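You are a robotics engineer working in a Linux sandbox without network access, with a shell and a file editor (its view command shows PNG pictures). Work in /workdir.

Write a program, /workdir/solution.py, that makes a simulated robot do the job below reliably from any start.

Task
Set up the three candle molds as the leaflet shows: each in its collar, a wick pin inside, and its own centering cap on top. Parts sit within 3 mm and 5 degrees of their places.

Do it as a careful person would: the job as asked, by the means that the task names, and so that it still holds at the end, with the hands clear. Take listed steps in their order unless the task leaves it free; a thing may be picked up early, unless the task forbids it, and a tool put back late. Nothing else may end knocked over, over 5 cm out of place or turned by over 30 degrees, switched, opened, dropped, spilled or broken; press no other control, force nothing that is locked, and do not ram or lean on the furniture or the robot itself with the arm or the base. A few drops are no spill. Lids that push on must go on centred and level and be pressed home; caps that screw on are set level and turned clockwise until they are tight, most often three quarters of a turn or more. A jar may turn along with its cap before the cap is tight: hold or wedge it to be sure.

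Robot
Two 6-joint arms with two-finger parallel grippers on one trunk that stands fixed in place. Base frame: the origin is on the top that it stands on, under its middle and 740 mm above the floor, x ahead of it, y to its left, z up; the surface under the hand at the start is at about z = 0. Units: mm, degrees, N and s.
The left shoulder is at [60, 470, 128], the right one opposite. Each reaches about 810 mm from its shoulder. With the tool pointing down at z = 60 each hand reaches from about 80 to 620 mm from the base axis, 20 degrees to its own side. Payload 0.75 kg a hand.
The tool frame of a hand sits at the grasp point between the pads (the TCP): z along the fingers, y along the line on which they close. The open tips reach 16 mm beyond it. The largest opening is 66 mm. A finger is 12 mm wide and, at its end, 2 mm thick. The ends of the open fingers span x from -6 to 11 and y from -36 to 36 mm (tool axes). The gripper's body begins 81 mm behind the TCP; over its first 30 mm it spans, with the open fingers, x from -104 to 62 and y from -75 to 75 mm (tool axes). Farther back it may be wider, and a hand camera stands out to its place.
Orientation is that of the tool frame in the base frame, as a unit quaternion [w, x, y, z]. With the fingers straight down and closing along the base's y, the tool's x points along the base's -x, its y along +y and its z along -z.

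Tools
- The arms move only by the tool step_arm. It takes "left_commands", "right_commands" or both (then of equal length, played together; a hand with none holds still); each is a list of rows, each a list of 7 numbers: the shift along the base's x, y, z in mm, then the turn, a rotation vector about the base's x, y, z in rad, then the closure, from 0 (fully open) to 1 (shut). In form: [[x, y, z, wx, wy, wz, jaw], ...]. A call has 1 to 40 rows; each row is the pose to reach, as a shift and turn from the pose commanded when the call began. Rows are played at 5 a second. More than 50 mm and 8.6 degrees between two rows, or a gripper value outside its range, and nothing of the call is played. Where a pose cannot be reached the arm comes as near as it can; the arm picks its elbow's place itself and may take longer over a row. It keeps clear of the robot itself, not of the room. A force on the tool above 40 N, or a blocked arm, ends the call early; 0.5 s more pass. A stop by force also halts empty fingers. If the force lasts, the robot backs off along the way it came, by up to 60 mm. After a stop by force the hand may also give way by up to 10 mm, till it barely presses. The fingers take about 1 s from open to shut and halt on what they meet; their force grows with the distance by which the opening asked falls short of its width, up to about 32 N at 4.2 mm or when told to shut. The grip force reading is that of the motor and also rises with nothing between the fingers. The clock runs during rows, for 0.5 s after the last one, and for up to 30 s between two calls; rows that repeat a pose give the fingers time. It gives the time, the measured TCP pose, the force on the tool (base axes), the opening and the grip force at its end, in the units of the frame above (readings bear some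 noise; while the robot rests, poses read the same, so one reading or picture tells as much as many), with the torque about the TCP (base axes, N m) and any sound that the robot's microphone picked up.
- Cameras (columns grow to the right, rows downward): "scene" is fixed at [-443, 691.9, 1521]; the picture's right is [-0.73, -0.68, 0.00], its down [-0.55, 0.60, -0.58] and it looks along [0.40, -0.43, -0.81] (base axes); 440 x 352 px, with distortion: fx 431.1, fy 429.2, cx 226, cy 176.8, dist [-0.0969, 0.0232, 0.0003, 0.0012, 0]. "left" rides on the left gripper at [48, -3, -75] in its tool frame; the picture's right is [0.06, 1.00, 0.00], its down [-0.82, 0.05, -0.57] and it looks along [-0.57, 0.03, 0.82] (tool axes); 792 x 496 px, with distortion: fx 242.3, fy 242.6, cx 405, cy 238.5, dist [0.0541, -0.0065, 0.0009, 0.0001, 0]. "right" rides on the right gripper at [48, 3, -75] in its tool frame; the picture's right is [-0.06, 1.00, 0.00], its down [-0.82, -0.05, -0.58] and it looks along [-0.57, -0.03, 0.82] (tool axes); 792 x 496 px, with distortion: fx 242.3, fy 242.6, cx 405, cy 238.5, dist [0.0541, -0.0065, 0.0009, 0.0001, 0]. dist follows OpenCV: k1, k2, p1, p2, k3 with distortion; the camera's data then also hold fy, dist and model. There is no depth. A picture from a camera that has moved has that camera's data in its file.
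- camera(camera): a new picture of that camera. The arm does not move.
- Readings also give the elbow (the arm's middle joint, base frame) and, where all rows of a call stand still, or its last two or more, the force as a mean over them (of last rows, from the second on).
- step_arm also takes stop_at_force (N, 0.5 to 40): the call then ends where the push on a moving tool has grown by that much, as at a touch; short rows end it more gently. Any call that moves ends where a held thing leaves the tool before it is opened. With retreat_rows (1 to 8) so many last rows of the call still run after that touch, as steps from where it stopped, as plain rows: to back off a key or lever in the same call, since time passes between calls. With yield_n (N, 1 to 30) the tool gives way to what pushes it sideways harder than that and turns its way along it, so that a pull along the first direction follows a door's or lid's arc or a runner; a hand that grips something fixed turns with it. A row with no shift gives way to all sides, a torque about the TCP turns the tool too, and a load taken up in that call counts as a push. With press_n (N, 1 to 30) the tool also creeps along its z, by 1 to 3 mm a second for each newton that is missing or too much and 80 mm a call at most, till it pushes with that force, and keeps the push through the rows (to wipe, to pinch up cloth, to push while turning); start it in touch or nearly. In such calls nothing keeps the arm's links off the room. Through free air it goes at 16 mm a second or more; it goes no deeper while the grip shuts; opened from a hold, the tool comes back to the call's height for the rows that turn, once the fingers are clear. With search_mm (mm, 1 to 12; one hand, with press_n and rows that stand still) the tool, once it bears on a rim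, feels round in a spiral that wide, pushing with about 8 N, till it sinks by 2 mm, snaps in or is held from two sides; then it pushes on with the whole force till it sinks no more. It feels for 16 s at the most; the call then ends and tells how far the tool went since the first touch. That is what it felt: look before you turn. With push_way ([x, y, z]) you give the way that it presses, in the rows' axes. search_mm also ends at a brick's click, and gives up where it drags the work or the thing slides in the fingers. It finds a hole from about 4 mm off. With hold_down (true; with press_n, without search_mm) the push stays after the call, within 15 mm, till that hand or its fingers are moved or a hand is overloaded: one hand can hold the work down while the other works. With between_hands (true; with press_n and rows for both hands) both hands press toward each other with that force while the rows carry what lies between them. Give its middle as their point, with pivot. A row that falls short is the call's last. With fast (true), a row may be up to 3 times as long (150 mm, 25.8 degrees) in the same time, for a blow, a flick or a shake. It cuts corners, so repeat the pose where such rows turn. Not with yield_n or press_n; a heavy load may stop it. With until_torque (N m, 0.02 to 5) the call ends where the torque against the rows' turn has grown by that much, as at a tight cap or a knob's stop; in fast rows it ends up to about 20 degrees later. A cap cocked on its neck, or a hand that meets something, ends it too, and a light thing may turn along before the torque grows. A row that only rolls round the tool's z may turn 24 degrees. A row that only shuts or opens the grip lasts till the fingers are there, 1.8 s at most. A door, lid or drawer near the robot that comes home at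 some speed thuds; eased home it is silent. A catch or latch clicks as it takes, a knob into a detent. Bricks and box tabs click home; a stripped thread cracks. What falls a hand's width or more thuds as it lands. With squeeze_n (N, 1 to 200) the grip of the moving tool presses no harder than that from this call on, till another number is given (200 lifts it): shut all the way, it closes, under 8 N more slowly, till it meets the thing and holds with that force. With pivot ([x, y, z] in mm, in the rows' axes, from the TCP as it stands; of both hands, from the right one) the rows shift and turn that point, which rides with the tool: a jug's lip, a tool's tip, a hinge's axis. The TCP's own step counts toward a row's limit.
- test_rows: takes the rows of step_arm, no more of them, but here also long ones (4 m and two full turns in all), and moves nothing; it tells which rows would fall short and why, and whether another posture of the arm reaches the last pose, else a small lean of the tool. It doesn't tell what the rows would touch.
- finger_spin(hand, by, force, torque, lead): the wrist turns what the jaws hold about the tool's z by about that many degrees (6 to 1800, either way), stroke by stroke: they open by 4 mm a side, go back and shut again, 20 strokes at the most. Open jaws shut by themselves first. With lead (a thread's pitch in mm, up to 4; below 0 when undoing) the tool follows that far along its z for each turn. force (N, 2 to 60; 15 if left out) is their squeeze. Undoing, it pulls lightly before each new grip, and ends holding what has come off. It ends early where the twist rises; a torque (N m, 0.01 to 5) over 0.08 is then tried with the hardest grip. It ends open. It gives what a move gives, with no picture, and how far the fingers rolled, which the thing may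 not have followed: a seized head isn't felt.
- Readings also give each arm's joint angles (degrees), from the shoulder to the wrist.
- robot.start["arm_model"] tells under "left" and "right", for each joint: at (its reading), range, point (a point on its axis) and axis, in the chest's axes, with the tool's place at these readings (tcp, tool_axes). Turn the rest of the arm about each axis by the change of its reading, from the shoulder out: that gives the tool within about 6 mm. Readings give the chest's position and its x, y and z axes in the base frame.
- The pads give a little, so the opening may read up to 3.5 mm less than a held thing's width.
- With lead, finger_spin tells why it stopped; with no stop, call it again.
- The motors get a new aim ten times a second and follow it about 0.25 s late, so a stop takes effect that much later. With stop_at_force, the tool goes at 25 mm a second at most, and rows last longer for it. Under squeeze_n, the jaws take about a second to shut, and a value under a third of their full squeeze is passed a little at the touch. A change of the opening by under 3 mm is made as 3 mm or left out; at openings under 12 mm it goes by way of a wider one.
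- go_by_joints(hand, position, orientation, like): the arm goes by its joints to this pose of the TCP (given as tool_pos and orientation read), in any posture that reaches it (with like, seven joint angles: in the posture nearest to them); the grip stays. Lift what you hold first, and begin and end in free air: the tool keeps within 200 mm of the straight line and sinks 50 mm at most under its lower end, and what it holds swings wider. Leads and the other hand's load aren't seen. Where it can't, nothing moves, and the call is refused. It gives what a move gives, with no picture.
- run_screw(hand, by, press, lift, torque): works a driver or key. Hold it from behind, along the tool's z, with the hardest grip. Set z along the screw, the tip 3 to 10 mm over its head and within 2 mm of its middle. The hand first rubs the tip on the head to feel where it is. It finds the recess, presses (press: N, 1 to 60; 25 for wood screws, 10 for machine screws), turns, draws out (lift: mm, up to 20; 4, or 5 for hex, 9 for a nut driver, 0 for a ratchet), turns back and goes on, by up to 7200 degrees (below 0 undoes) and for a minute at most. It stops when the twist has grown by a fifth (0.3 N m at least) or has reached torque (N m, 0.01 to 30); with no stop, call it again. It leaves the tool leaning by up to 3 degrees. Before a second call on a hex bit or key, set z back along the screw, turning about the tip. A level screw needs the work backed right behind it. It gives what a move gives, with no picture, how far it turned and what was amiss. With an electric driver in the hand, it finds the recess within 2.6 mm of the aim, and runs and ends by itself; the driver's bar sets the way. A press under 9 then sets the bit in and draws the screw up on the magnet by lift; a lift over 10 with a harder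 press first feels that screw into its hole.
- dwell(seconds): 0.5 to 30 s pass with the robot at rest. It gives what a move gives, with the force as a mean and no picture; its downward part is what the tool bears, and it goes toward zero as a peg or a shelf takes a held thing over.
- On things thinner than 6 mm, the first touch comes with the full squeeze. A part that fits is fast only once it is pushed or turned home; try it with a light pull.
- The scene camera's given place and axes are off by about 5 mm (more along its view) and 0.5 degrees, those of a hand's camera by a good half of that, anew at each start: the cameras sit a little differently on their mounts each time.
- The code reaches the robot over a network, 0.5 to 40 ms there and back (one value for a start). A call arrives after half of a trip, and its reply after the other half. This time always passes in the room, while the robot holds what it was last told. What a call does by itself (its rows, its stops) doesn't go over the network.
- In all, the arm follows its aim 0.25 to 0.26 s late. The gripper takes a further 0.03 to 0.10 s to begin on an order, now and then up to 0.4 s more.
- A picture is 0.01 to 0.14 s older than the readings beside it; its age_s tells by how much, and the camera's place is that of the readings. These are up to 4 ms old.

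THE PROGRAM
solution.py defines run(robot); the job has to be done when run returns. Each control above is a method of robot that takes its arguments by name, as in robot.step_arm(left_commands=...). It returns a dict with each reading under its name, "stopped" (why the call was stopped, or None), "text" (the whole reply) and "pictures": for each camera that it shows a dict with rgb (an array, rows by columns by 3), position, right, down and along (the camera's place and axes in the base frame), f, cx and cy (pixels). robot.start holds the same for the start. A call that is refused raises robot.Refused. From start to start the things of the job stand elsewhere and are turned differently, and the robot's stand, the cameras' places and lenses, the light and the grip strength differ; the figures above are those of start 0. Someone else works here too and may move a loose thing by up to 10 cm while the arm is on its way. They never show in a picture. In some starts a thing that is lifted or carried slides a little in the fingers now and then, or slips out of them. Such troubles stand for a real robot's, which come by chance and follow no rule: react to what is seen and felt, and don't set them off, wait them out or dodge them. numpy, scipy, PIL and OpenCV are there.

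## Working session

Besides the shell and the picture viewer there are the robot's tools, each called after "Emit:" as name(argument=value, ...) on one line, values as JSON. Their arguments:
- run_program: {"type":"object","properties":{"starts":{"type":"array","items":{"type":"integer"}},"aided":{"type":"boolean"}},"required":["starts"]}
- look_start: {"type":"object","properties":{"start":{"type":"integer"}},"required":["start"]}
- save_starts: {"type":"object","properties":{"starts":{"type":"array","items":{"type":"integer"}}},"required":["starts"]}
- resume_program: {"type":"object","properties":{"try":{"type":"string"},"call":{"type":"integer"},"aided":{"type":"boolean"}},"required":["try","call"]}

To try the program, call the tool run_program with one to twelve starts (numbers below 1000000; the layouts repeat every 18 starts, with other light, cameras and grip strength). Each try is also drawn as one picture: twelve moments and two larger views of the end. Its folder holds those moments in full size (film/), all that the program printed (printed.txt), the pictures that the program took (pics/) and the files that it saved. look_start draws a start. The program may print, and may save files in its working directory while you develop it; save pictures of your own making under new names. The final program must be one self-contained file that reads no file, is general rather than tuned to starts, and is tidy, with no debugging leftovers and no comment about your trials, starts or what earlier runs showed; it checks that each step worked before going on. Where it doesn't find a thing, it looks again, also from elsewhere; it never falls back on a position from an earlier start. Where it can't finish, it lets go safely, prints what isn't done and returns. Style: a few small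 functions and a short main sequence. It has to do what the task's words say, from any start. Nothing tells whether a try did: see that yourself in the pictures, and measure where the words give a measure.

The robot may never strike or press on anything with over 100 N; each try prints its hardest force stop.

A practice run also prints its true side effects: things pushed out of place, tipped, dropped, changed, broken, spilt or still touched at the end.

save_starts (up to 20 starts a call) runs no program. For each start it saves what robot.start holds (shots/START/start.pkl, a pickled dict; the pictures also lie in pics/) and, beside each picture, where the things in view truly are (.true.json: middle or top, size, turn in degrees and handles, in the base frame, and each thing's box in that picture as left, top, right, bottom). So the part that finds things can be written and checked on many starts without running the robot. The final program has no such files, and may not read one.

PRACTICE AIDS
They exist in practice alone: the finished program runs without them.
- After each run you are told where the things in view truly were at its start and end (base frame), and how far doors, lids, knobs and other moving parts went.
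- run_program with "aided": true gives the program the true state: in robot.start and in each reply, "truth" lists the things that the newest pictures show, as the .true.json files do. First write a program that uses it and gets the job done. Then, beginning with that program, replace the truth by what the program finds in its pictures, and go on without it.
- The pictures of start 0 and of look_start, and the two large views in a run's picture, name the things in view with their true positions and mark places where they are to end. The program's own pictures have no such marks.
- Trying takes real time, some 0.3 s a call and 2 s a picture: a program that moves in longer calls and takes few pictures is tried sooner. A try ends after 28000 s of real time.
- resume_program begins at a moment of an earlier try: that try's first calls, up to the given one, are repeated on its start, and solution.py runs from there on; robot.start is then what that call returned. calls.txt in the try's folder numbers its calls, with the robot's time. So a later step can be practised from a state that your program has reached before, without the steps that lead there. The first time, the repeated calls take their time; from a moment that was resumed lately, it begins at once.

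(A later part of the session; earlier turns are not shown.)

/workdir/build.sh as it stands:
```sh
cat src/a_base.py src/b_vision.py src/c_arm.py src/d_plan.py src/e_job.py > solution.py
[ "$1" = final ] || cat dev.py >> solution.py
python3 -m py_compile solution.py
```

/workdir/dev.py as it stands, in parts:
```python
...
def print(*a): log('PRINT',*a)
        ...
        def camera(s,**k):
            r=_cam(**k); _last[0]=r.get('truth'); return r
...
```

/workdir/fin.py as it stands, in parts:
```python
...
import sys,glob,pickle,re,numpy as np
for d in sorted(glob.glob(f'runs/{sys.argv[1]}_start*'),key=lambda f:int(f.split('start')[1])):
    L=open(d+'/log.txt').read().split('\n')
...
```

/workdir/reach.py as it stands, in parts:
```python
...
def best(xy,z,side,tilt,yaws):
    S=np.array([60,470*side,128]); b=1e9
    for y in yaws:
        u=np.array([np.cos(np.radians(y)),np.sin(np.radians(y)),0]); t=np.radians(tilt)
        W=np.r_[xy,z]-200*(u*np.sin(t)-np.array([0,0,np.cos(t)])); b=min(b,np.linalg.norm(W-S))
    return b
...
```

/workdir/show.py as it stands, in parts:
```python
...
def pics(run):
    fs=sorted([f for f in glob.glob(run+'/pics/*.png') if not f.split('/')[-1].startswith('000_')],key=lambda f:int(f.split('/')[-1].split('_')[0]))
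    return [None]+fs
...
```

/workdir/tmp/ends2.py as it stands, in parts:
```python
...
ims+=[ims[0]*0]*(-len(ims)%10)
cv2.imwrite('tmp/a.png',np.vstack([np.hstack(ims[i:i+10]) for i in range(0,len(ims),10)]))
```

Emit:
run_program(starts=[170,171,172,173,174,175,176,177,178,179,180,181], aided=false)

```text
start 170: the program ran to its end; ended at 631 s after 369 calls; force stops 0; side effects: none; picture: runs/041_start170/film.png
truly, at the start (base frame, mm): pouring plate middle [307.0, -70.0, 11.0], turned -91.0 degrees; round mold middle [101.0, -5.0, 33.0], turned -85.0 degrees; wick pin middle [459.0, 70.0, 51.0], turned 98.0 degrees; round centering cap middle [310.0, 171.0, 8.0], turned 45.0 degrees; square mold middle [183.0, -197.0, 33.0], turned 38.0 degrees; wick pin middle [191.0, 55.0, 51.0], turned -132.0 degrees; square centering cap middle [139.0, 283.0, 8.0], turned -165.0 degrees; hexagon mold middle [480.0, -238.0, 33.0], turned 12.0 degrees; wick pin middle [415.0, -57.0, 51.0], turned 8.0 degrees; hexagon centering cap middle [418.0, 201.0, 8.0], turned -166.0 degrees; leaflet middle [686.0, -14.0, 133.0], turned -91.0 degrees
truly, at the end (base frame, mm): pouring plate middle [307.0, -70.0, 11.0], turned -91.0 degrees; round mold middle [310.0, 30.0, 43.0], turned -73.0 degrees; wick pin middle [305.0, -171.0, 65.0], turned 94.0 degrees; round centering cap middle [310.0, 30.0, 77.0], turned 29.0 degrees; square mold middle [307.0, -70.0, 43.0], turned -1.0 degrees; wick pin middle [309.0, 30.0, 65.0], turned -118.0 degrees; square centering cap middle [306.0, -70.0, 77.0], turned 88.0 degrees; hexagon mold middle [305.0, -170.0, 43.0], turned 28.0 degrees; wick pin middle [307.0, -71.0, 65.0], turned 34.0 degrees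; hexagon centering cap middle [306.0, -170.0, 77.0], turned -151.0 degrees
All three molds are set up.

start 171: the program ran to its end; ended at 633 s after 375 calls; force stops 0; side effects: none; picture: runs/041_start171/film.png
truly, at the start (base frame, mm): pouring plate middle [247.0, -13.0, 11.0], turned 88.0 degrees; round mold middle [332.0, 191.0, 33.0], turned -117.0 degrees; wick pin middle [0.0, -217.0, 51.0], turned -154.0 degrees; round centering cap middle [-6.0, -329.0, 8.0], turned -96.0 degrees; square mold middle [293.0, 382.0, 33.0], turned -82.0 degrees; wick pin middle [152.0, -10.0, 51.0], turned -5.0 degrees; square centering cap middle [205.0, -476.0, 8.0], turned 162.0 degrees; hexagon mold middle [60.0, 306.0, 33.0], turned -127.0 degrees; wick pin middle [120.0, 162.0, 51.0], turned -130.0 degrees; hexagon centering cap middle [344.0, -339.0, 8.0], turned 99.0 degrees
truly, at the end (base frame, mm): pouring plate middle [247.0, -13.0, 11.0], turned 88.0 degrees; round mold middle [244.0, -113.0, 43.0], turned -138.0 degrees; wick pin middle [244.0, -113.0, 65.0], turned 177.0 degrees; round centering cap middle [244.0, -113.0, 77.0], turned -136.0 degrees; square mold middle [247.0, -12.0, 43.0], turned -92.0 degrees; wick pin middle [247.0, -12.0, 65.0], turned -160.0 degrees; square centering cap middle [247.0, -12.0, 77.0], turned 177.0 degrees; hexagon mold middle [251.0, 88.0, 43.0], turned -152.0 degrees; wick pin middle [251.0, 88.0, 65.0], turned -120.0 degrees; hexagon centering cap middle [251.0, 88.0, 77.0], turned 148.0 degrees
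the hexagon mold did not go all the way down
the square cap is not clearly seen in its seat
All three molds are set up.

start 172: the program ran to its end; ended at 699 s after 393 calls; force stops 0; side effects: none; picture: runs/041_start172/film.png
truly, at the start (base frame, mm): pouring plate middle [184.0, 71.0, 11.0], turned 66.0 degrees; round mold middle [354.0, -390.0, 33.0], turned 154.0 degrees; wick pin middle [183.0, 314.0, 51.0], turned 37.0 degrees; round centering cap middle [408.0, -68.0, 8.0], turned -137.0 degrees; square mold middle [222.0, -366.0, 33.0], turned -162.0 degrees; wick pin middle [206.0, -191.0, 51.0], turned 125.0 degrees; square centering cap middle [454.0, 191.0, 8.0], turned 162.0 degrees; hexagon mold middle [412.0, -165.0, 33.0], turned -128.0 degrees; wick pin middle [432.0, -294.0, 51.0], turned 157.0 degrees; hexagon centering cap middle [343.0, 306.0, 8.0], turned -131.0 degrees; leaflet middle [668.0, 6.0, 133.0], turned -91.0 degrees
truly, at the end (base frame, mm): pouring plate middle [184.0, 71.0, 11.0], turned 66.0 degrees; round mold middle [143.0, -20.0, 43.0], turned 134.0 degrees; wick pin middle [184.0, 72.0, 65.0], turned -16.0 degrees; round centering cap middle [143.0, -20.0, 77.0], turned -144.0 degrees; square mold middle [184.0, 72.0, 43.0], turned -24.0 degrees; square centering cap middle [184.0, 72.0, 77.0], turned 66.0 degrees; hexagon mold middle [225.0, 163.0, 43.0], turned -115.0 degrees; wick pin middle [225.0, 163.0, 65.0], turned -137.0 degrees; hexagon centering cap middle [225.0, 162.0, 77.0], turned -175.0 degrees
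the round mold is not where it should be
the square mold did not go all the way down
the square cap is not clearly seen in its seat
All three molds are set up.

start 173: the program ran to its end; ended at 770 s after 394 calls; force stops 0; side effects: none; picture: runs/041_start173/film.png
truly, at the start (base frame, mm): pouring plate middle [148.0, -159.0, 11.0], turned -160.0 degrees; round mold middle [267.0, -573.0, 33.0], turned 2.0 degrees; wick pin middle [202.0, 25.0, 51.0], turned -138.0 degrees; round centering cap middle [407.0, 39.0, 8.0], turned 127.0 degrees; square mold middle [312.0, -434.0, 33.0], turned -131.0 degrees; wick pin middle [421.0, 160.0, 51.0], turned 126.0 degrees; square centering cap middle [275.0, 236.0, 8.0], turned -82.0 degrees; hexagon mold middle [397.0, -359.0, 33.0], turned 58.0 degrees; wick pin middle [350.0, -255.0, 51.0], turned 107.0 degrees; hexagon centering cap middle [175.0, 158.0, 8.0], turned 28.0 degrees; leaflet middle [636.0, -238.0, 133.0], turned -88.0 degrees
truly, at the end (base frame, mm): pouring plate middle [148.0, -159.0, 11.0], turned -160.0 degrees; round mold middle [242.0, -124.0, 43.0], turned 84.0 degrees; wick pin middle [242.0, -124.0, 65.0], turned -85.0 degrees; round centering cap middle [242.0, -124.0, 77.0], turned 177.0 degrees; square mold middle [148.0, -159.0, 43.0], turned -70.0 degrees; square centering cap middle [148.0, -159.0, 77.0], turned -161.0 degrees; hexagon mold middle [54.0, -192.0, 43.0], turned 140.0 degrees; wick pin middle [148.0, -159.0, 65.0], turned 112.0 degrees; hexagon centering cap middle [54.0, -193.0, 77.0], turned 20.0 degrees
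the round mold is not where it should be
All three molds are set up.

start 174: the program ran to its end; ended at 588 s after 348 calls; force stops 0; side effects: none; picture: runs/041_start174/film.png
truly, at the start (base frame, mm): pouring plate middle [247.0, 60.0, 11.0], turned -171.0 degrees; round mold middle [75.0, -157.0, 33.0], turned 51.0 degrees; wick pin middle [299.0, 477.0, 51.0], turned 25.0 degrees; round centering cap middle [308.0, 348.0, 8.0], turned 3.0 degrees; square mold middle [294.0, -60.0, 33.0], turned -173.0 degrees; wick pin middle [284.0, 256.0, 51.0], turned -59.0 degrees; square centering cap middle [68.0, 201.0, 8.0], turned -48.0 degrees; hexagon mold middle [189.0, -100.0, 33.0], turned 30.0 degrees; wick pin middle [214.0, -270.0, 51.0], turned -21.0 degrees; hexagon centering cap middle [184.0, 359.0, 8.0], turned 177.0 degrees; leaflet middle [561.0, 97.0, 133.0], turned -98.0 degrees
truly, at the end (base frame, mm): pouring plate middle [246.0, 57.0, 11.0], turned -172.0 degrees; round mold middle [345.0, 70.0, 43.0], turned 36.0 degrees; wick pin middle [246.0, 57.0, 65.0], turned 14.0 degrees; round centering cap middle [345.0, 70.0, 77.0], turned -52.0 degrees; square mold middle [247.0, 57.0, 43.0], turned -82.0 degrees; wick pin middle [345.0, 70.0, 65.0], turned -127.0 degrees; square centering cap middle [246.0, 56.0, 77.0], turned 8.0 degrees; hexagon mold middle [147.0, 44.0, 43.0], turned 8.0 degrees; wick pin middle [146.0, 44.0, 65.0], turned 2.0 degrees; hexagon centering cap middle [147.0, 44.0, 77.0], turned -172.0 degrees
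the round mold is not where it should be
the round mold did not go all the way down
All three molds are set up.

start 175: the program ran to its end; ended at 588 s after 358 calls; force stops 0; side effects: none; picture: runs/041_start175/film.png
truly, at the start (base frame, mm): pouring plate middle [289.0, -43.0, 11.0], turned -87.0 degrees; round mold middle [149.0, -251.0, 33.0], turned 101.0 degrees; wick pin middle [295.0, 398.0, 51.0], turned -54.0 degrees; round centering cap middle [443.0, 202.0, 8.0], turned 94.0 degrees; square mold middle [148.0, -41.0, 33.0], turned 108.0 degrees; wick pin middle [178.0, 102.0, 51.0], turned 23.0 degrees; square centering cap middle [335.0, 182.0, 8.0], turned -57.0 degrees; hexagon mold middle [427.0, -224.0, 33.0], turned -18.0 degrees; wick pin middle [192.0, -410.0, 51.0], turned 150.0 degrees; hexagon centering cap middle [201.0, 259.0, 8.0], turned -16.0 degrees; leaflet middle [650.0, 22.0, 133.0], turned -73.0 degrees
truly, at the end (base frame, mm): pouring plate middle [289.0, -43.0, 11.0], turned -87.0 degrees; round mold middle [284.0, 56.0, 43.0], turned 88.0 degrees; round centering cap middle [284.0, 56.0, 79.0], turned 32.0 degrees; square mold middle [289.0, -44.0, 43.0], turned 3.0 degrees; wick pin middle [295.0, -142.0, 65.0], turned 59.0 degrees; square centering cap middle [289.0, -44.0, 77.0], turned -87.0 degrees; hexagon mold middle [295.0, -143.0, 43.0], turned -27.0 degrees; wick pin middle [289.0, -44.0, 65.0], turned 140.0 degrees; hexagon centering cap middle [295.0, -143.0, 77.0], turned 33.0 degrees
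the round cap is not clearly seen in its seat
the square cap is not clearly seen in its seat
All three molds are set up.

start 176: the program ran to its end; ended at 590 s after 358 calls; force stops 0; side effects: none; picture: runs/041_start176/film.png
truly, at the start (base frame, mm): pouring plate middle [244.0, -69.0, 11.0], turned 96.0 degrees; round mold middle [249.0, -499.0, 33.0], turned -79.0 degrees; wick pin middle [493.0, 115.0, 51.0], turned 2.0 degrees; round centering cap middle [130.0, 328.0, 8.0], turned 130.0 degrees; square mold middle [66.0, -153.0, 33.0], turned -107.0 degrees; wick pin middle [401.0, -79.0, 51.0], turned 165.0 degrees; square centering cap middle [349.0, 188.0, 8.0], turned -82.0 degrees; hexagon mold middle [271.0, -278.0, 33.0], turned -180.0 degrees; wick pin middle [57.0, -272.0, 51.0], turned -92.0 degrees; hexagon centering cap middle [154.0, 223.0, 8.0], turned 80.0 degrees; leaflet middle [615.0, -185.0, 133.0], turned -101.0 degrees
truly, at the end (base frame, mm): pouring plate middle [244.0, -69.0, 11.0], turned 96.0 degrees; round mold middle [254.0, -168.0, 43.0], turned -42.0 degrees; wick pin middle [233.0, 32.0, 65.0], turned -50.0 degrees; round centering cap middle [254.0, -168.0, 77.0], turned 127.0 degrees; square mold middle [244.0, -69.0, 43.0], turned -174.0 degrees; wick pin middle [254.0, -168.0, 65.0], turned -129.0 degrees; square centering cap middle [244.0, -69.0, 77.0], turned -84.0 degrees; hexagon mold middle [233.0, 31.0, 43.0], turned 156.0 degrees; wick pin middle [243.0, -70.0, 65.0], turned -104.0 degrees; hexagon centering cap middle [233.0, 32.0, 77.0], turned 36.0 degrees
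the pin did not go in
All three molds are set up.

start 177: the program ran to its end; ended at 579 s after 344 calls; force stops 0; side effects: none; picture: runs/041_start177/film.png
truly, at the start (base frame, mm): pouring plate middle [254.0, 63.0, 11.0], turned -83.0 degrees; round mold middle [445.0, -208.0, 33.0], turned 64.0 degrees; wick pin middle [471.0, 251.0, 51.0], turned 65.0 degrees; round centering cap middle [494.0, 373.0, 8.0], turned 55.0 degrees; square mold middle [133.0, -290.0, 33.0], turned 55.0 degrees; wick pin middle [294.0, 336.0, 51.0], turned -37.0 degrees; square centering cap middle [199.0, 322.0, 8.0], turned 32.0 degrees; hexagon mold middle [393.0, -39.0, 33.0], turned -106.0 degrees; wick pin middle [217.0, -274.0, 51.0], turned -175.0 degrees; hexagon centering cap middle [337.0, 435.0, 8.0], turned 133.0 degrees; leaflet middle [663.0, 16.0, 133.0], turned -97.0 degrees
truly, at the end (base frame, mm): pouring plate middle [254.0, 63.0, 11.0], turned -83.0 degrees; round mold middle [243.0, 163.0, 43.0], turned 175.0 degrees; wick pin middle [253.0, 64.0, 65.0], turned 86.0 degrees; round centering cap middle [243.0, 163.0, 77.0], turned 82.0 degrees; square mold middle [254.0, 64.0, 43.0], turned 97.0 degrees; wick pin middle [243.0, 163.0, 65.0], turned 0.0 degrees; square centering cap middle [253.0, 63.0, 77.0], turned 97.0 degrees; hexagon mold middle [265.0, -36.0, 43.0], turned -143.0 degrees; hexagon centering cap middle [266.0, -37.0, 77.0], turned 36.0 degrees
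the round mold is not clearly seen in its seat
All three molds are set up.

start 178: the program ran to its end; ended at 671 s after 386 calls; force stops 0; side effects: none; picture: runs/041_start178/film.png
truly, at the start (base frame, mm): pouring plate middle [250.0, 121.0, 11.0], turned 84.0 degrees; round mold middle [243.0, -143.0, 33.0], turned 17.0 degrees; wick pin middle [460.0, 362.0, 51.0], turned -171.0 degrees; round centering cap middle [443.0, 232.0, 8.0], turned 44.0 degrees; square mold middle [209.0, -309.0, 33.0], turned -42.0 degrees; wick pin middle [288.0, 346.0, 51.0], turned 19.0 degrees; square centering cap middle [456.0, 137.0, 8.0], turned -92.0 degrees; hexagon mold middle [323.0, -266.0, 33.0], turned -86.0 degrees; wick pin middle [467.0, -282.0, 51.0], turned 118.0 degrees; hexagon centering cap middle [92.0, 323.0, 8.0], turned 29.0 degrees; leaflet middle [674.0, -43.0, 133.0], turned -98.0 degrees
truly, at the end (base frame, mm): pouring plate middle [250.0, 121.0, 11.0], turned 84.0 degrees; round mold middle [239.0, 21.0, 43.0], turned -50.0 degrees; wick pin middle [249.0, 121.0, 65.0], turned -179.0 degrees; round centering cap middle [239.0, 21.0, 77.0], turned 96.0 degrees; square mold middle [250.0, 121.0, 43.0], turned -6.0 degrees; square centering cap middle [249.0, 121.0, 77.0], turned -96.0 degrees; hexagon mold middle [261.0, 221.0, 43.0], turned -37.0 degrees; wick pin middle [260.0, 221.0, 65.0], turned -175.0 degrees; hexagon centering cap middle [260.0, 221.0, 77.0], turned 83.0 degrees
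the round mold is not clearly seen in its seat
All three molds are set up.

start 179: the program ran to its end; ended at 606 s after 368 calls; force stops 0; side effects: none; picture: runs/041_start179/film.png
truly, at the start (base frame, mm): pouring plate middle [248.0, -99.0, 11.0], turned -86.0 degrees; round mold middle [292.0, -333.0, 33.0], turned -65.0 degrees; wick pin middle [402.0, -166.0, 51.0], turned 47.0 degrees; round centering cap middle [147.0, 153.0, 8.0], turned -95.0 degrees; square mold middle [400.0, -408.0, 33.0], turned 92.0 degrees; wick pin middle [319.0, 192.0, 51.0], turned 76.0 degrees; square centering cap middle [240.0, 184.0, 8.0], turned -28.0 degrees; hexagon mold middle [431.0, -81.0, 33.0], turned 170.0 degrees; wick pin middle [119.0, -192.0, 51.0], turned 175.0 degrees; hexagon centering cap middle [116.0, 279.0, 8.0], turned -140.0 degrees; leaflet middle [627.0, -123.0, 133.0], turned -82.0 degrees
truly, at the end (base frame, mm): pouring plate middle [248.0, -99.0, 11.0], turned -86.0 degrees; round mold middle [240.0, 1.0, 43.0], turned -73.0 degrees; round centering cap middle [240.0, 1.0, 77.0], turned -71.0 degrees; square mold middle [248.0, -99.0, 43.0], turned 94.0 degrees; wick pin middle [255.0, -199.0, 65.0], turned 77.0 degrees; square centering cap middle [249.0, -99.0, 77.0], turned -86.0 degrees; hexagon mold middle [255.0, -199.0, 43.0], turned 154.0 degrees; hexagon centering cap middle [255.0, -198.0, 77.0], turned -86.0 degrees
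All three molds are set up.

start 180: the program ran to its end; ended at 643 s after 373 calls; force stops 0; side effects: none; picture: runs/041_start180/film.png
truly, at the start (base frame, mm): pouring plate middle [245.0, -71.0, 11.0], turned 69.0 degrees; round mold middle [465.0, -242.0, 33.0], turned 82.0 degrees; wick pin middle [407.0, 372.0, 51.0], turned 5.0 degrees; round centering cap middle [481.0, 235.0, 8.0], turned 58.0 degrees; square mold middle [121.0, -277.0, 33.0], turned 176.0 degrees; wick pin middle [453.0, -106.0, 51.0], turned 159.0 degrees; square centering cap middle [473.0, 38.0, 8.0], turned -9.0 degrees; hexagon mold middle [348.0, -363.0, 33.0], turned 68.0 degrees; wick pin middle [321.0, -460.0, 51.0], turned 102.0 degrees; hexagon centering cap middle [207.0, 287.0, 8.0], turned -151.0 degrees; leaflet middle [678.0, -87.0, 133.0], turned -87.0 degrees
truly, at the end (base frame, mm): pouring plate middle [245.0, -71.0, 11.0], turned 69.0 degrees; round mold middle [209.0, -164.0, 43.0], turned 43.0 degrees; wick pin middle [282.0, 22.0, 65.0], turned -17.0 degrees; round centering cap middle [209.0, -164.0, 77.0], turned -22.0 degrees; square mold middle [245.0, -71.0, 43.0], turned 69.0 degrees; wick pin middle [245.0, -72.0, 65.0], turned -180.0 degrees; square centering cap middle [246.0, -72.0, 77.0], turned -111.0 degrees; hexagon mold middle [282.0, 22.0, 43.0], turned 129.0 degrees; wick pin middle [209.0, -164.0, 65.0], turned 156.0 degrees; hexagon centering cap middle [282.0, 22.0, 77.0], turned 129.0 degrees
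the round mold slipped from the fingers
All three molds are set up.

start 181: the program ran to its end; ended at 652 s after 382 calls; force stops 0; side effects: none; picture: runs/041_start181/film.png
truly, at the start (base frame, mm): pouring plate middle [240.0, -35.0, 11.0], turned -99.0 degrees; round mold middle [433.0, -184.0, 33.0], turned -48.0 degrees; wick pin middle [410.0, -3.0, 51.0], turned -151.0 degrees; round centering cap middle [301.0, 190.0, 8.0], turned -90.0 degrees; square mold middle [286.0, -274.0, 33.0], turned -5.0 degrees; wick pin middle [113.0, 351.0, 51.0], turned -124.0 degrees; square centering cap middle [190.0, 214.0, 8.0], turned -108.0 degrees; hexagon mold middle [397.0, -91.0, 33.0], turned 144.0 degrees; wick pin middle [119.0, 85.0, 51.0], turned 92.0 degrees; hexagon centering cap middle [424.0, 162.0, 8.0], turned -9.0 degrees; leaflet middle [620.0, -107.0, 133.0], turned -100.0 degrees
truly, at the end (base frame, mm): pouring plate middle [240.0, -35.0, 11.0], turned -99.0 degrees; round mold middle [255.0, 64.0, 43.0], turned -67.0 degrees; round centering cap middle [255.0, 64.0, 77.0], turned -174.0 degrees; square mold middle [239.0, -35.0, 43.0], turned -9.0 degrees; square centering cap middle [239.0, -35.0, 77.0], turned -99.0 degrees; hexagon mold middle [224.0, -134.0, 43.0], turned 141.0 degrees; hexagon centering cap middle [224.0, -134.0, 77.0], turned 21.0 degrees
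the round mold slipped from the fingers
All three molds are set up.
```

```bash
cd /workdir; ls runs/041_start175 runs/041_start175/film | head -40; ls runs/041_start175/pics | tail -8; cat runs/041_start175/printed.txt; tail -5 runs/041_start175/calls.txt
```

```text
runs/041_start175:
calls.txt
film
film.png
pics
printed.txt
solution.py

runs/041_start175/film:
00_0s.png
01_30s.png
02_52s.png
03_101s.png
04_130s.png
05_158s.png
06_201s.png
07_245s.png
08_311s.png
09_387s.png
10_484s.png
11_588s.png
390_right.json
390_right.png
392_right.json
392_right.png
394_right.json
394_right.png
396_right.json
396_right.png
the round cap is not clearly seen in its seat
the square cap is not clearly seen in its seat
All three molds are set up.
354 575.9 s step_arm
355 575.9 s camera
356 579.3 s step_arm
357 579.3 s camera
358 587.6 s step_arm
```

View /workdir/runs/041_start175/film.png

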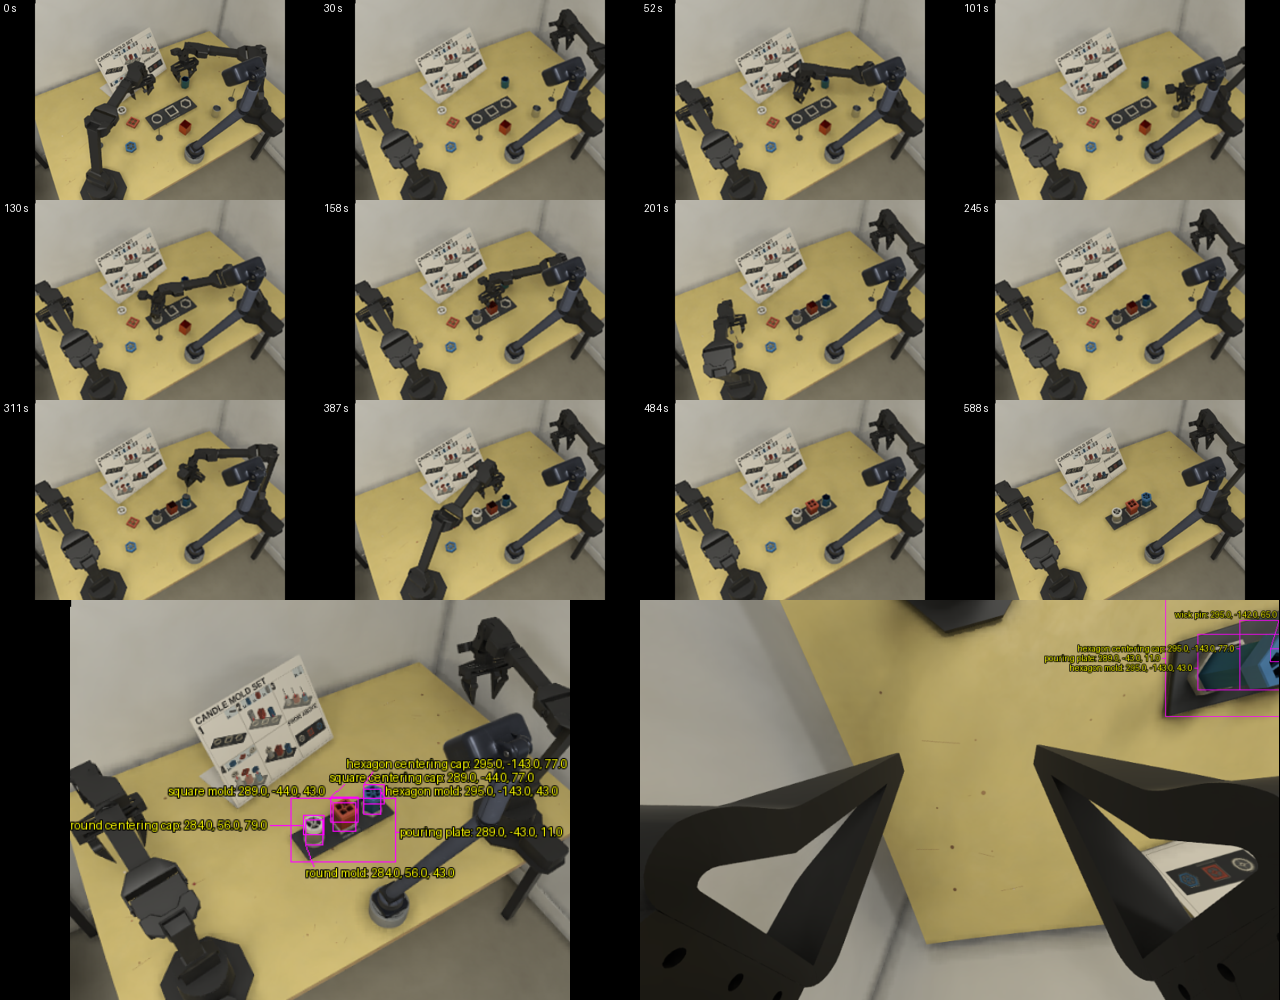

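```bash
cd /workdir; cat > solution.py <<'EOF'
def run(robot):
    for x in robot.start.get("truth") or []:
        print(x["name"], x["centre"], x["tilt"], x.get("foot_top_z"))
    for x in robot.camera(camera="right").get("truth") or []:
        print("now", x["name"], x["centre"], x["tilt"], x.get("foot_top_z"))
EOF
grep -n camera runs/041_start175/calls.txt | tail -7
```

```text
345:345 558.7 s camera
347:347 563.8 s camera
349:349 567.0 s camera
351:351 570.4 s camera
353:353 572.6 s camera
355:355 575.9 s camera
357:357 579.3 s camera
```

Emit:
resume_program(try="041_start175", call=355, aided=true)

```text
start 175: the program ran to its end; ended at 576 s after 1 calls; force stops 0; side effects: none; picture: runs/042_start175/film.png
truly, at the start (base frame, mm): pouring plate middle [289.0, -43.0, 11.0], turned -87.0 degrees; round mold middle [149.0, -251.0, 33.0], turned 101.0 degrees; wick pin middle [295.0, 398.0, 51.0], turned -54.0 degrees; round centering cap middle [443.0, 202.0, 8.0], turned 94.0 degrees; square mold middle [148.0, -41.0, 33.0], turned 108.0 degrees; wick pin middle [178.0, 102.0, 51.0], turned 23.0 degrees; square centering cap middle [335.0, 182.0, 8.0], turned -57.0 degrees; hexagon mold middle [427.0, -224.0, 33.0], turned -18.0 degrees; wick pin middle [192.0, -410.0, 51.0], turned 150.0 degrees; hexagon centering cap middle [201.0, 259.0, 8.0], turned -16.0 degrees; leaflet middle [650.0, 22.0, 133.0], turned -73.0 degrees
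truly, at the end (base frame, mm): pouring plate middle [289.0, -43.0, 11.0], turned -87.0 degrees; round mold middle [284.0, 56.0, 43.0], turned 88.0 degrees; wick pin middle [284.0, 56.0, 65.0], turned -141.0 degrees; round centering cap middle [284.0, 56.0, 79.0], turned 32.0 degrees; square mold middle [289.0, -44.0, 43.0], turned 3.0 degrees; wick pin middle [295.0, -142.0, 65.0], turned 59.0 degrees; square centering cap middle [289.0, -44.0, 77.0], turned -87.0 degrees; hexagon mold middle [295.0, -143.0, 43.0], turned -27.0 degrees; wick pin middle [289.0, -44.0, 65.0], turned 140.0 degrees; hexagon centering cap middle [295.0, -143.0, 77.0], turned 33.0 degrees; leaflet middle [650.0, 22.0, 133.0], turned -73.0 degrees
pouring plate [289.0, -43.0, 11.0] 0 [0.0, 21.0]
round mold [284.0, 56.0, 43.0] 0 [10.0, 76.0]
wick pin [284.0, 56.0, 65.0] 0 [14.0, 115.0]
round centering cap [284.0, 56.0, 79.0] 3 [69.0, 89.0]
square mold [289.0, -44.0, 43.0] 0 [10.0, 76.0]
wick pin [295.0, -142.0, 65.0] 0 [14.0, 115.0]
square centering cap [289.0, -44.0, 77.0] 0 [69.0, 85.0]
hexagon mold [295.0, -143.0, 43.0] 0 [10.0, 76.0]
wick pin [289.0, -44.0, 65.0] 0 [14.0, 115.0]
hexagon centering cap [295.0, -143.0, 77.0] 0 [69.0, 85.0]
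leaflet [650.0, 22.0, 133.0] 0 [0.0, 265.0]
now pouring plate [289.0, -43.0, 11.0] 0 [0.0, 21.0]
now round mold [284.0, 56.0, 43.0] 0 [10.0, 76.0]
now wick pin [284.0, 56.0, 65.0] 0 [14.0, 115.0]
now round centering cap [284.0, 56.0, 79.0] 3 [69.0, 89.0]
now square mold [289.0, -44.0, 43.0] 0 [10.0, 76.0]
now wick pin [295.0, -142.0, 65.0] 0 [14.0, 115.0]
now square centering cap [289.0, -44.0, 77.0] 0 [69.0, 85.0]
now hexagon mold [295.0, -143.0, 43.0] 0 [10.0, 76.0]
now wick pin [289.0, -44.0, 65.0] 0 [14.0, 115.0]
now hexagon centering cap [295.0, -143.0, 77.0] 0 [69.0, 85.0]
now leaflet [650.0, 22.0, 133.0] 0 [0.0, 265.0]
```

```bash
cd /workdir && sh build.sh final && cmp solution.py old/solution_final_v10.py && cmp solution.py runs/041_start175/solution.py && echo restored
cat > tmp/endpics.py <<'EOF'
"""endpics.py RUN : crop of the plate from one of the last pictures of each start"""
import sys,glob,json,cv2,numpy as np
ims=[]
for d in sorted(glob.glob(f'runs/{sys.argv[1]}_start*')):
    if len(sys.argv)>2 and d.split('start')[1] not in sys.argv[2:]: continue
    fs=sorted(glob.glob(d+'/pics/*.png'),key=lambda f:int(f.split('/')[-1].split('_')[0]))[-6:]; best=None
    for f in fs:
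        im=cv2.imread(f); b,g,r=cv2.split(im.astype(float)+5)
        red=cv2.erode((r>1.7*g).astype(np.uint8)*(r>70),np.ones((3,3))); blue=cv2.erode(((b>1.4*r)&(b>80)).astype(np.uint8),np.ones((3,3)))
        if red.sum()<50 or blue.sum()<50: continue
        c=np.median(np.argwhere(red),0); e=np.median(np.argwhere(blue),0); w=2*c-e
        s=min(red.sum(),blue.sum())*(40<w[0]<300 and 40<w[1]<750)-abs(c[1]-400)
        if best is None or s>best[0]: best=(s,im,c)
    _,im,c=best
    im=cv2.getRectSubPix(im,(300,220),(float(c[1]),float(c[0])))[::-1,::-1]; im=cv2.resize(im,None,fx=1.7,fy=1.7,interpolation=cv2.INTER_CUBIC)
    cv2.putText(im,d.split('start')[1],(5,25),0,0.8,(0,0,255),2); ims.append(im)
ims+=[ims[0]*0]*(-len(ims)%3)
cv2.imwrite('tmp/a.png',np.vstack([np.hstack(ims[i:i+3]) for i in range(0,len(ims),3)]))
EOF
python3 tmp/endpics.py 041 172 173 177 178 179 181
```

```text
restored
```

View /workdir/tmp/a.png

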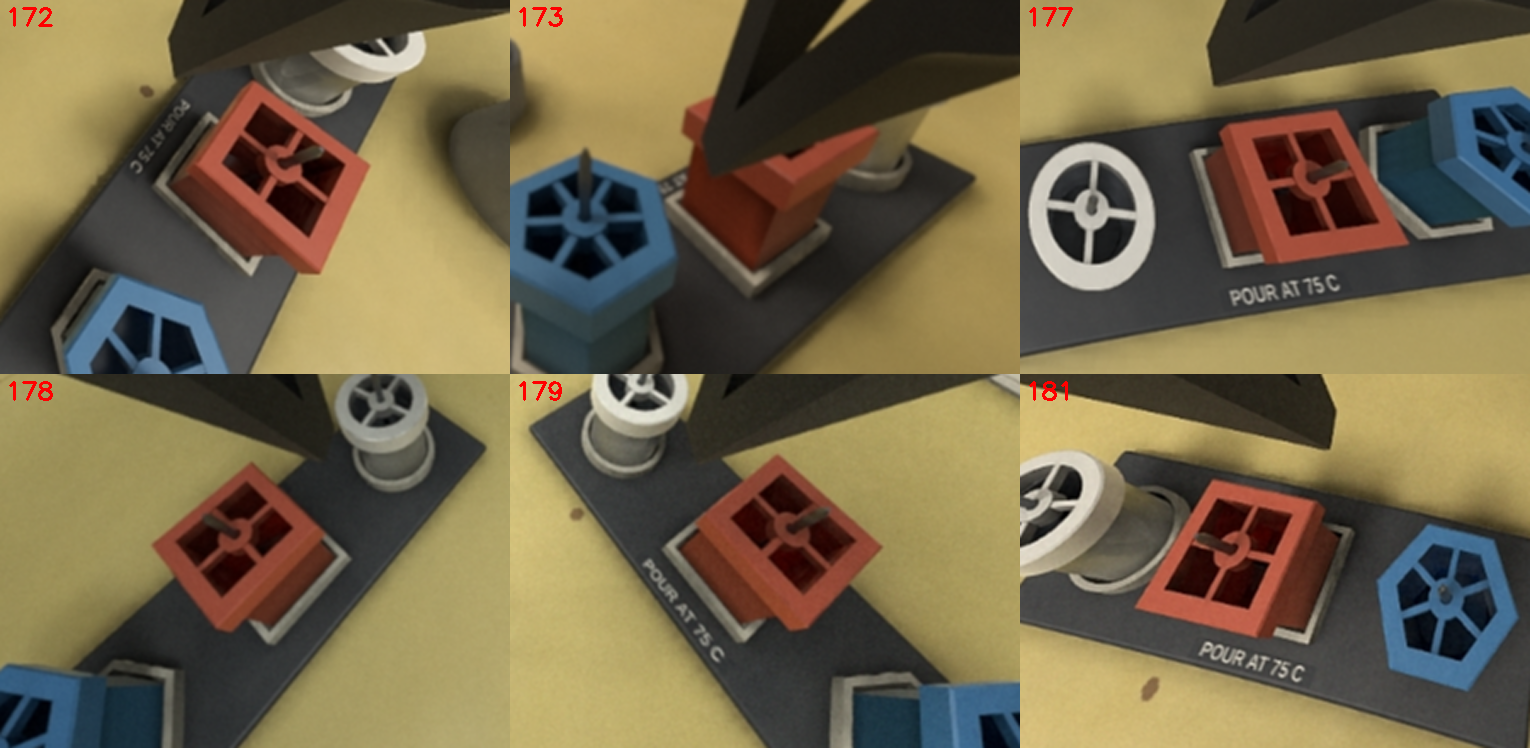

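```bash
cd /workdir && python3 - <<'EOF'
import glob,cv2,numpy as np
rows=[]
for s in(172,177):
    fs=sorted(glob.glob(f'runs/041_start{s}/pics/*.png'),key=lambda f:int(f.split('/')[-1].split('_')[0]))[-6:]
    ims=[cv2.imread(f)[0:300,150:650][::-1,::-1].copy() for f in fs[::2]]
    cv2.putText(ims[0],str(s),(5,25),0,0.8,(0,0,255),2); rows.append(np.hstack(ims))
cv2.imwrite('tmp/a.png',np.vstack(rows))
EOF
```

```text
(no output)
```

View /workdir/tmp/a.png

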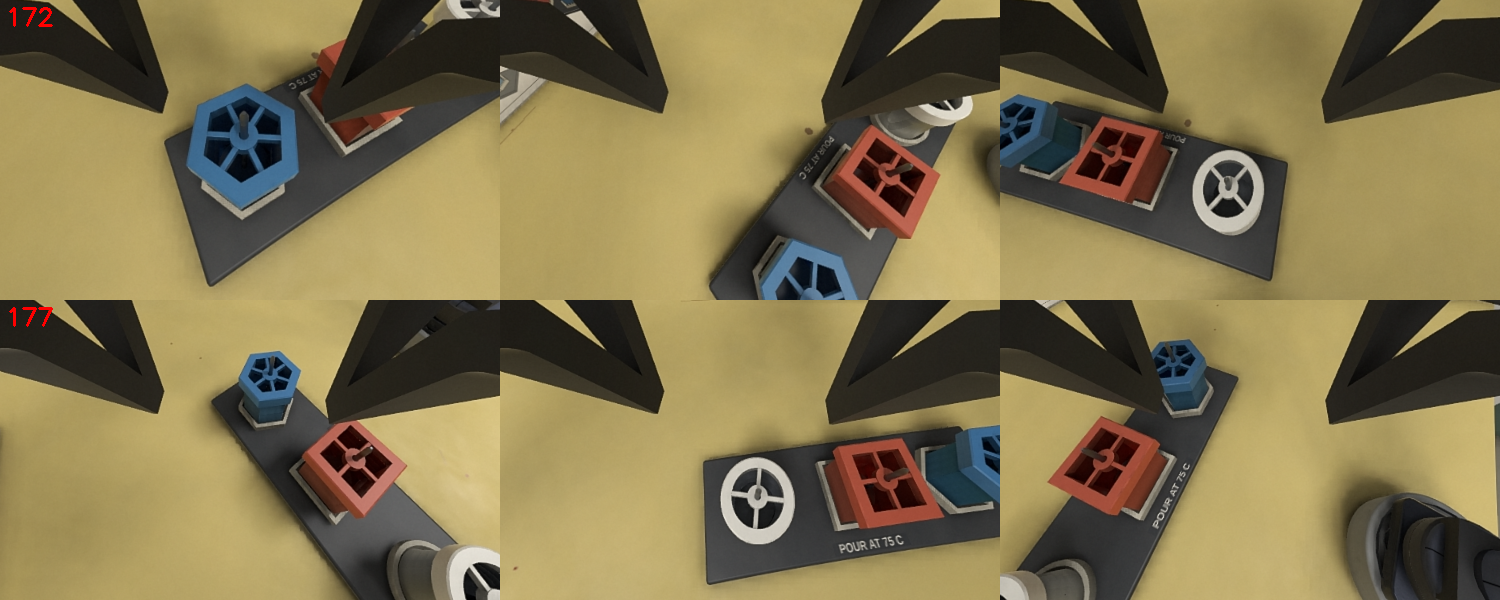

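```bash
cd /workdir; python3 - <<'EOF'
import glob,cv2,numpy as np
rows=[]
for s in(180,181):
    fs=sorted(glob.glob(f'runs/041_start{s}/pics/*.png'),key=lambda f:int(f.split('/')[-1].split('_')[0]))
    fs=[f for f in fs if not f.split('/')[-1].startswith('000_')]
    ims=[]
    for n in(21,23,25,27):
        im=cv2.resize(cv2.imread(fs[n-1])[::-1,::-1],None,fx=.5,fy=.5,interpolation=cv2.INTER_AREA); cv2.putText(im,f'{s} #{n}',(5,20),0,0.6,(0,0,255),2); ims.append(im)
    rows.append(np.hstack(ims))
cv2.imwrite('tmp/a.png',np.vstack(rows))
EOF
cmp solution.py runs/041_start181/solution.py && echo "solution.py is the tested file"
```

```text
solution.py is the tested file
```

View /workdir/tmp/a.png

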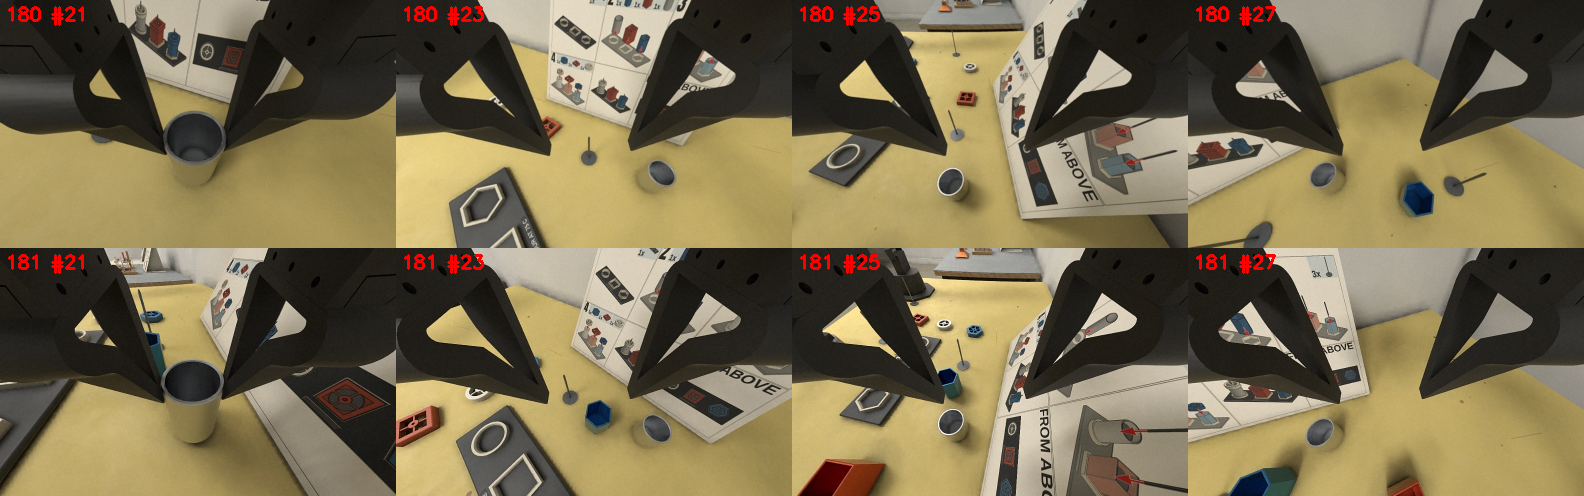

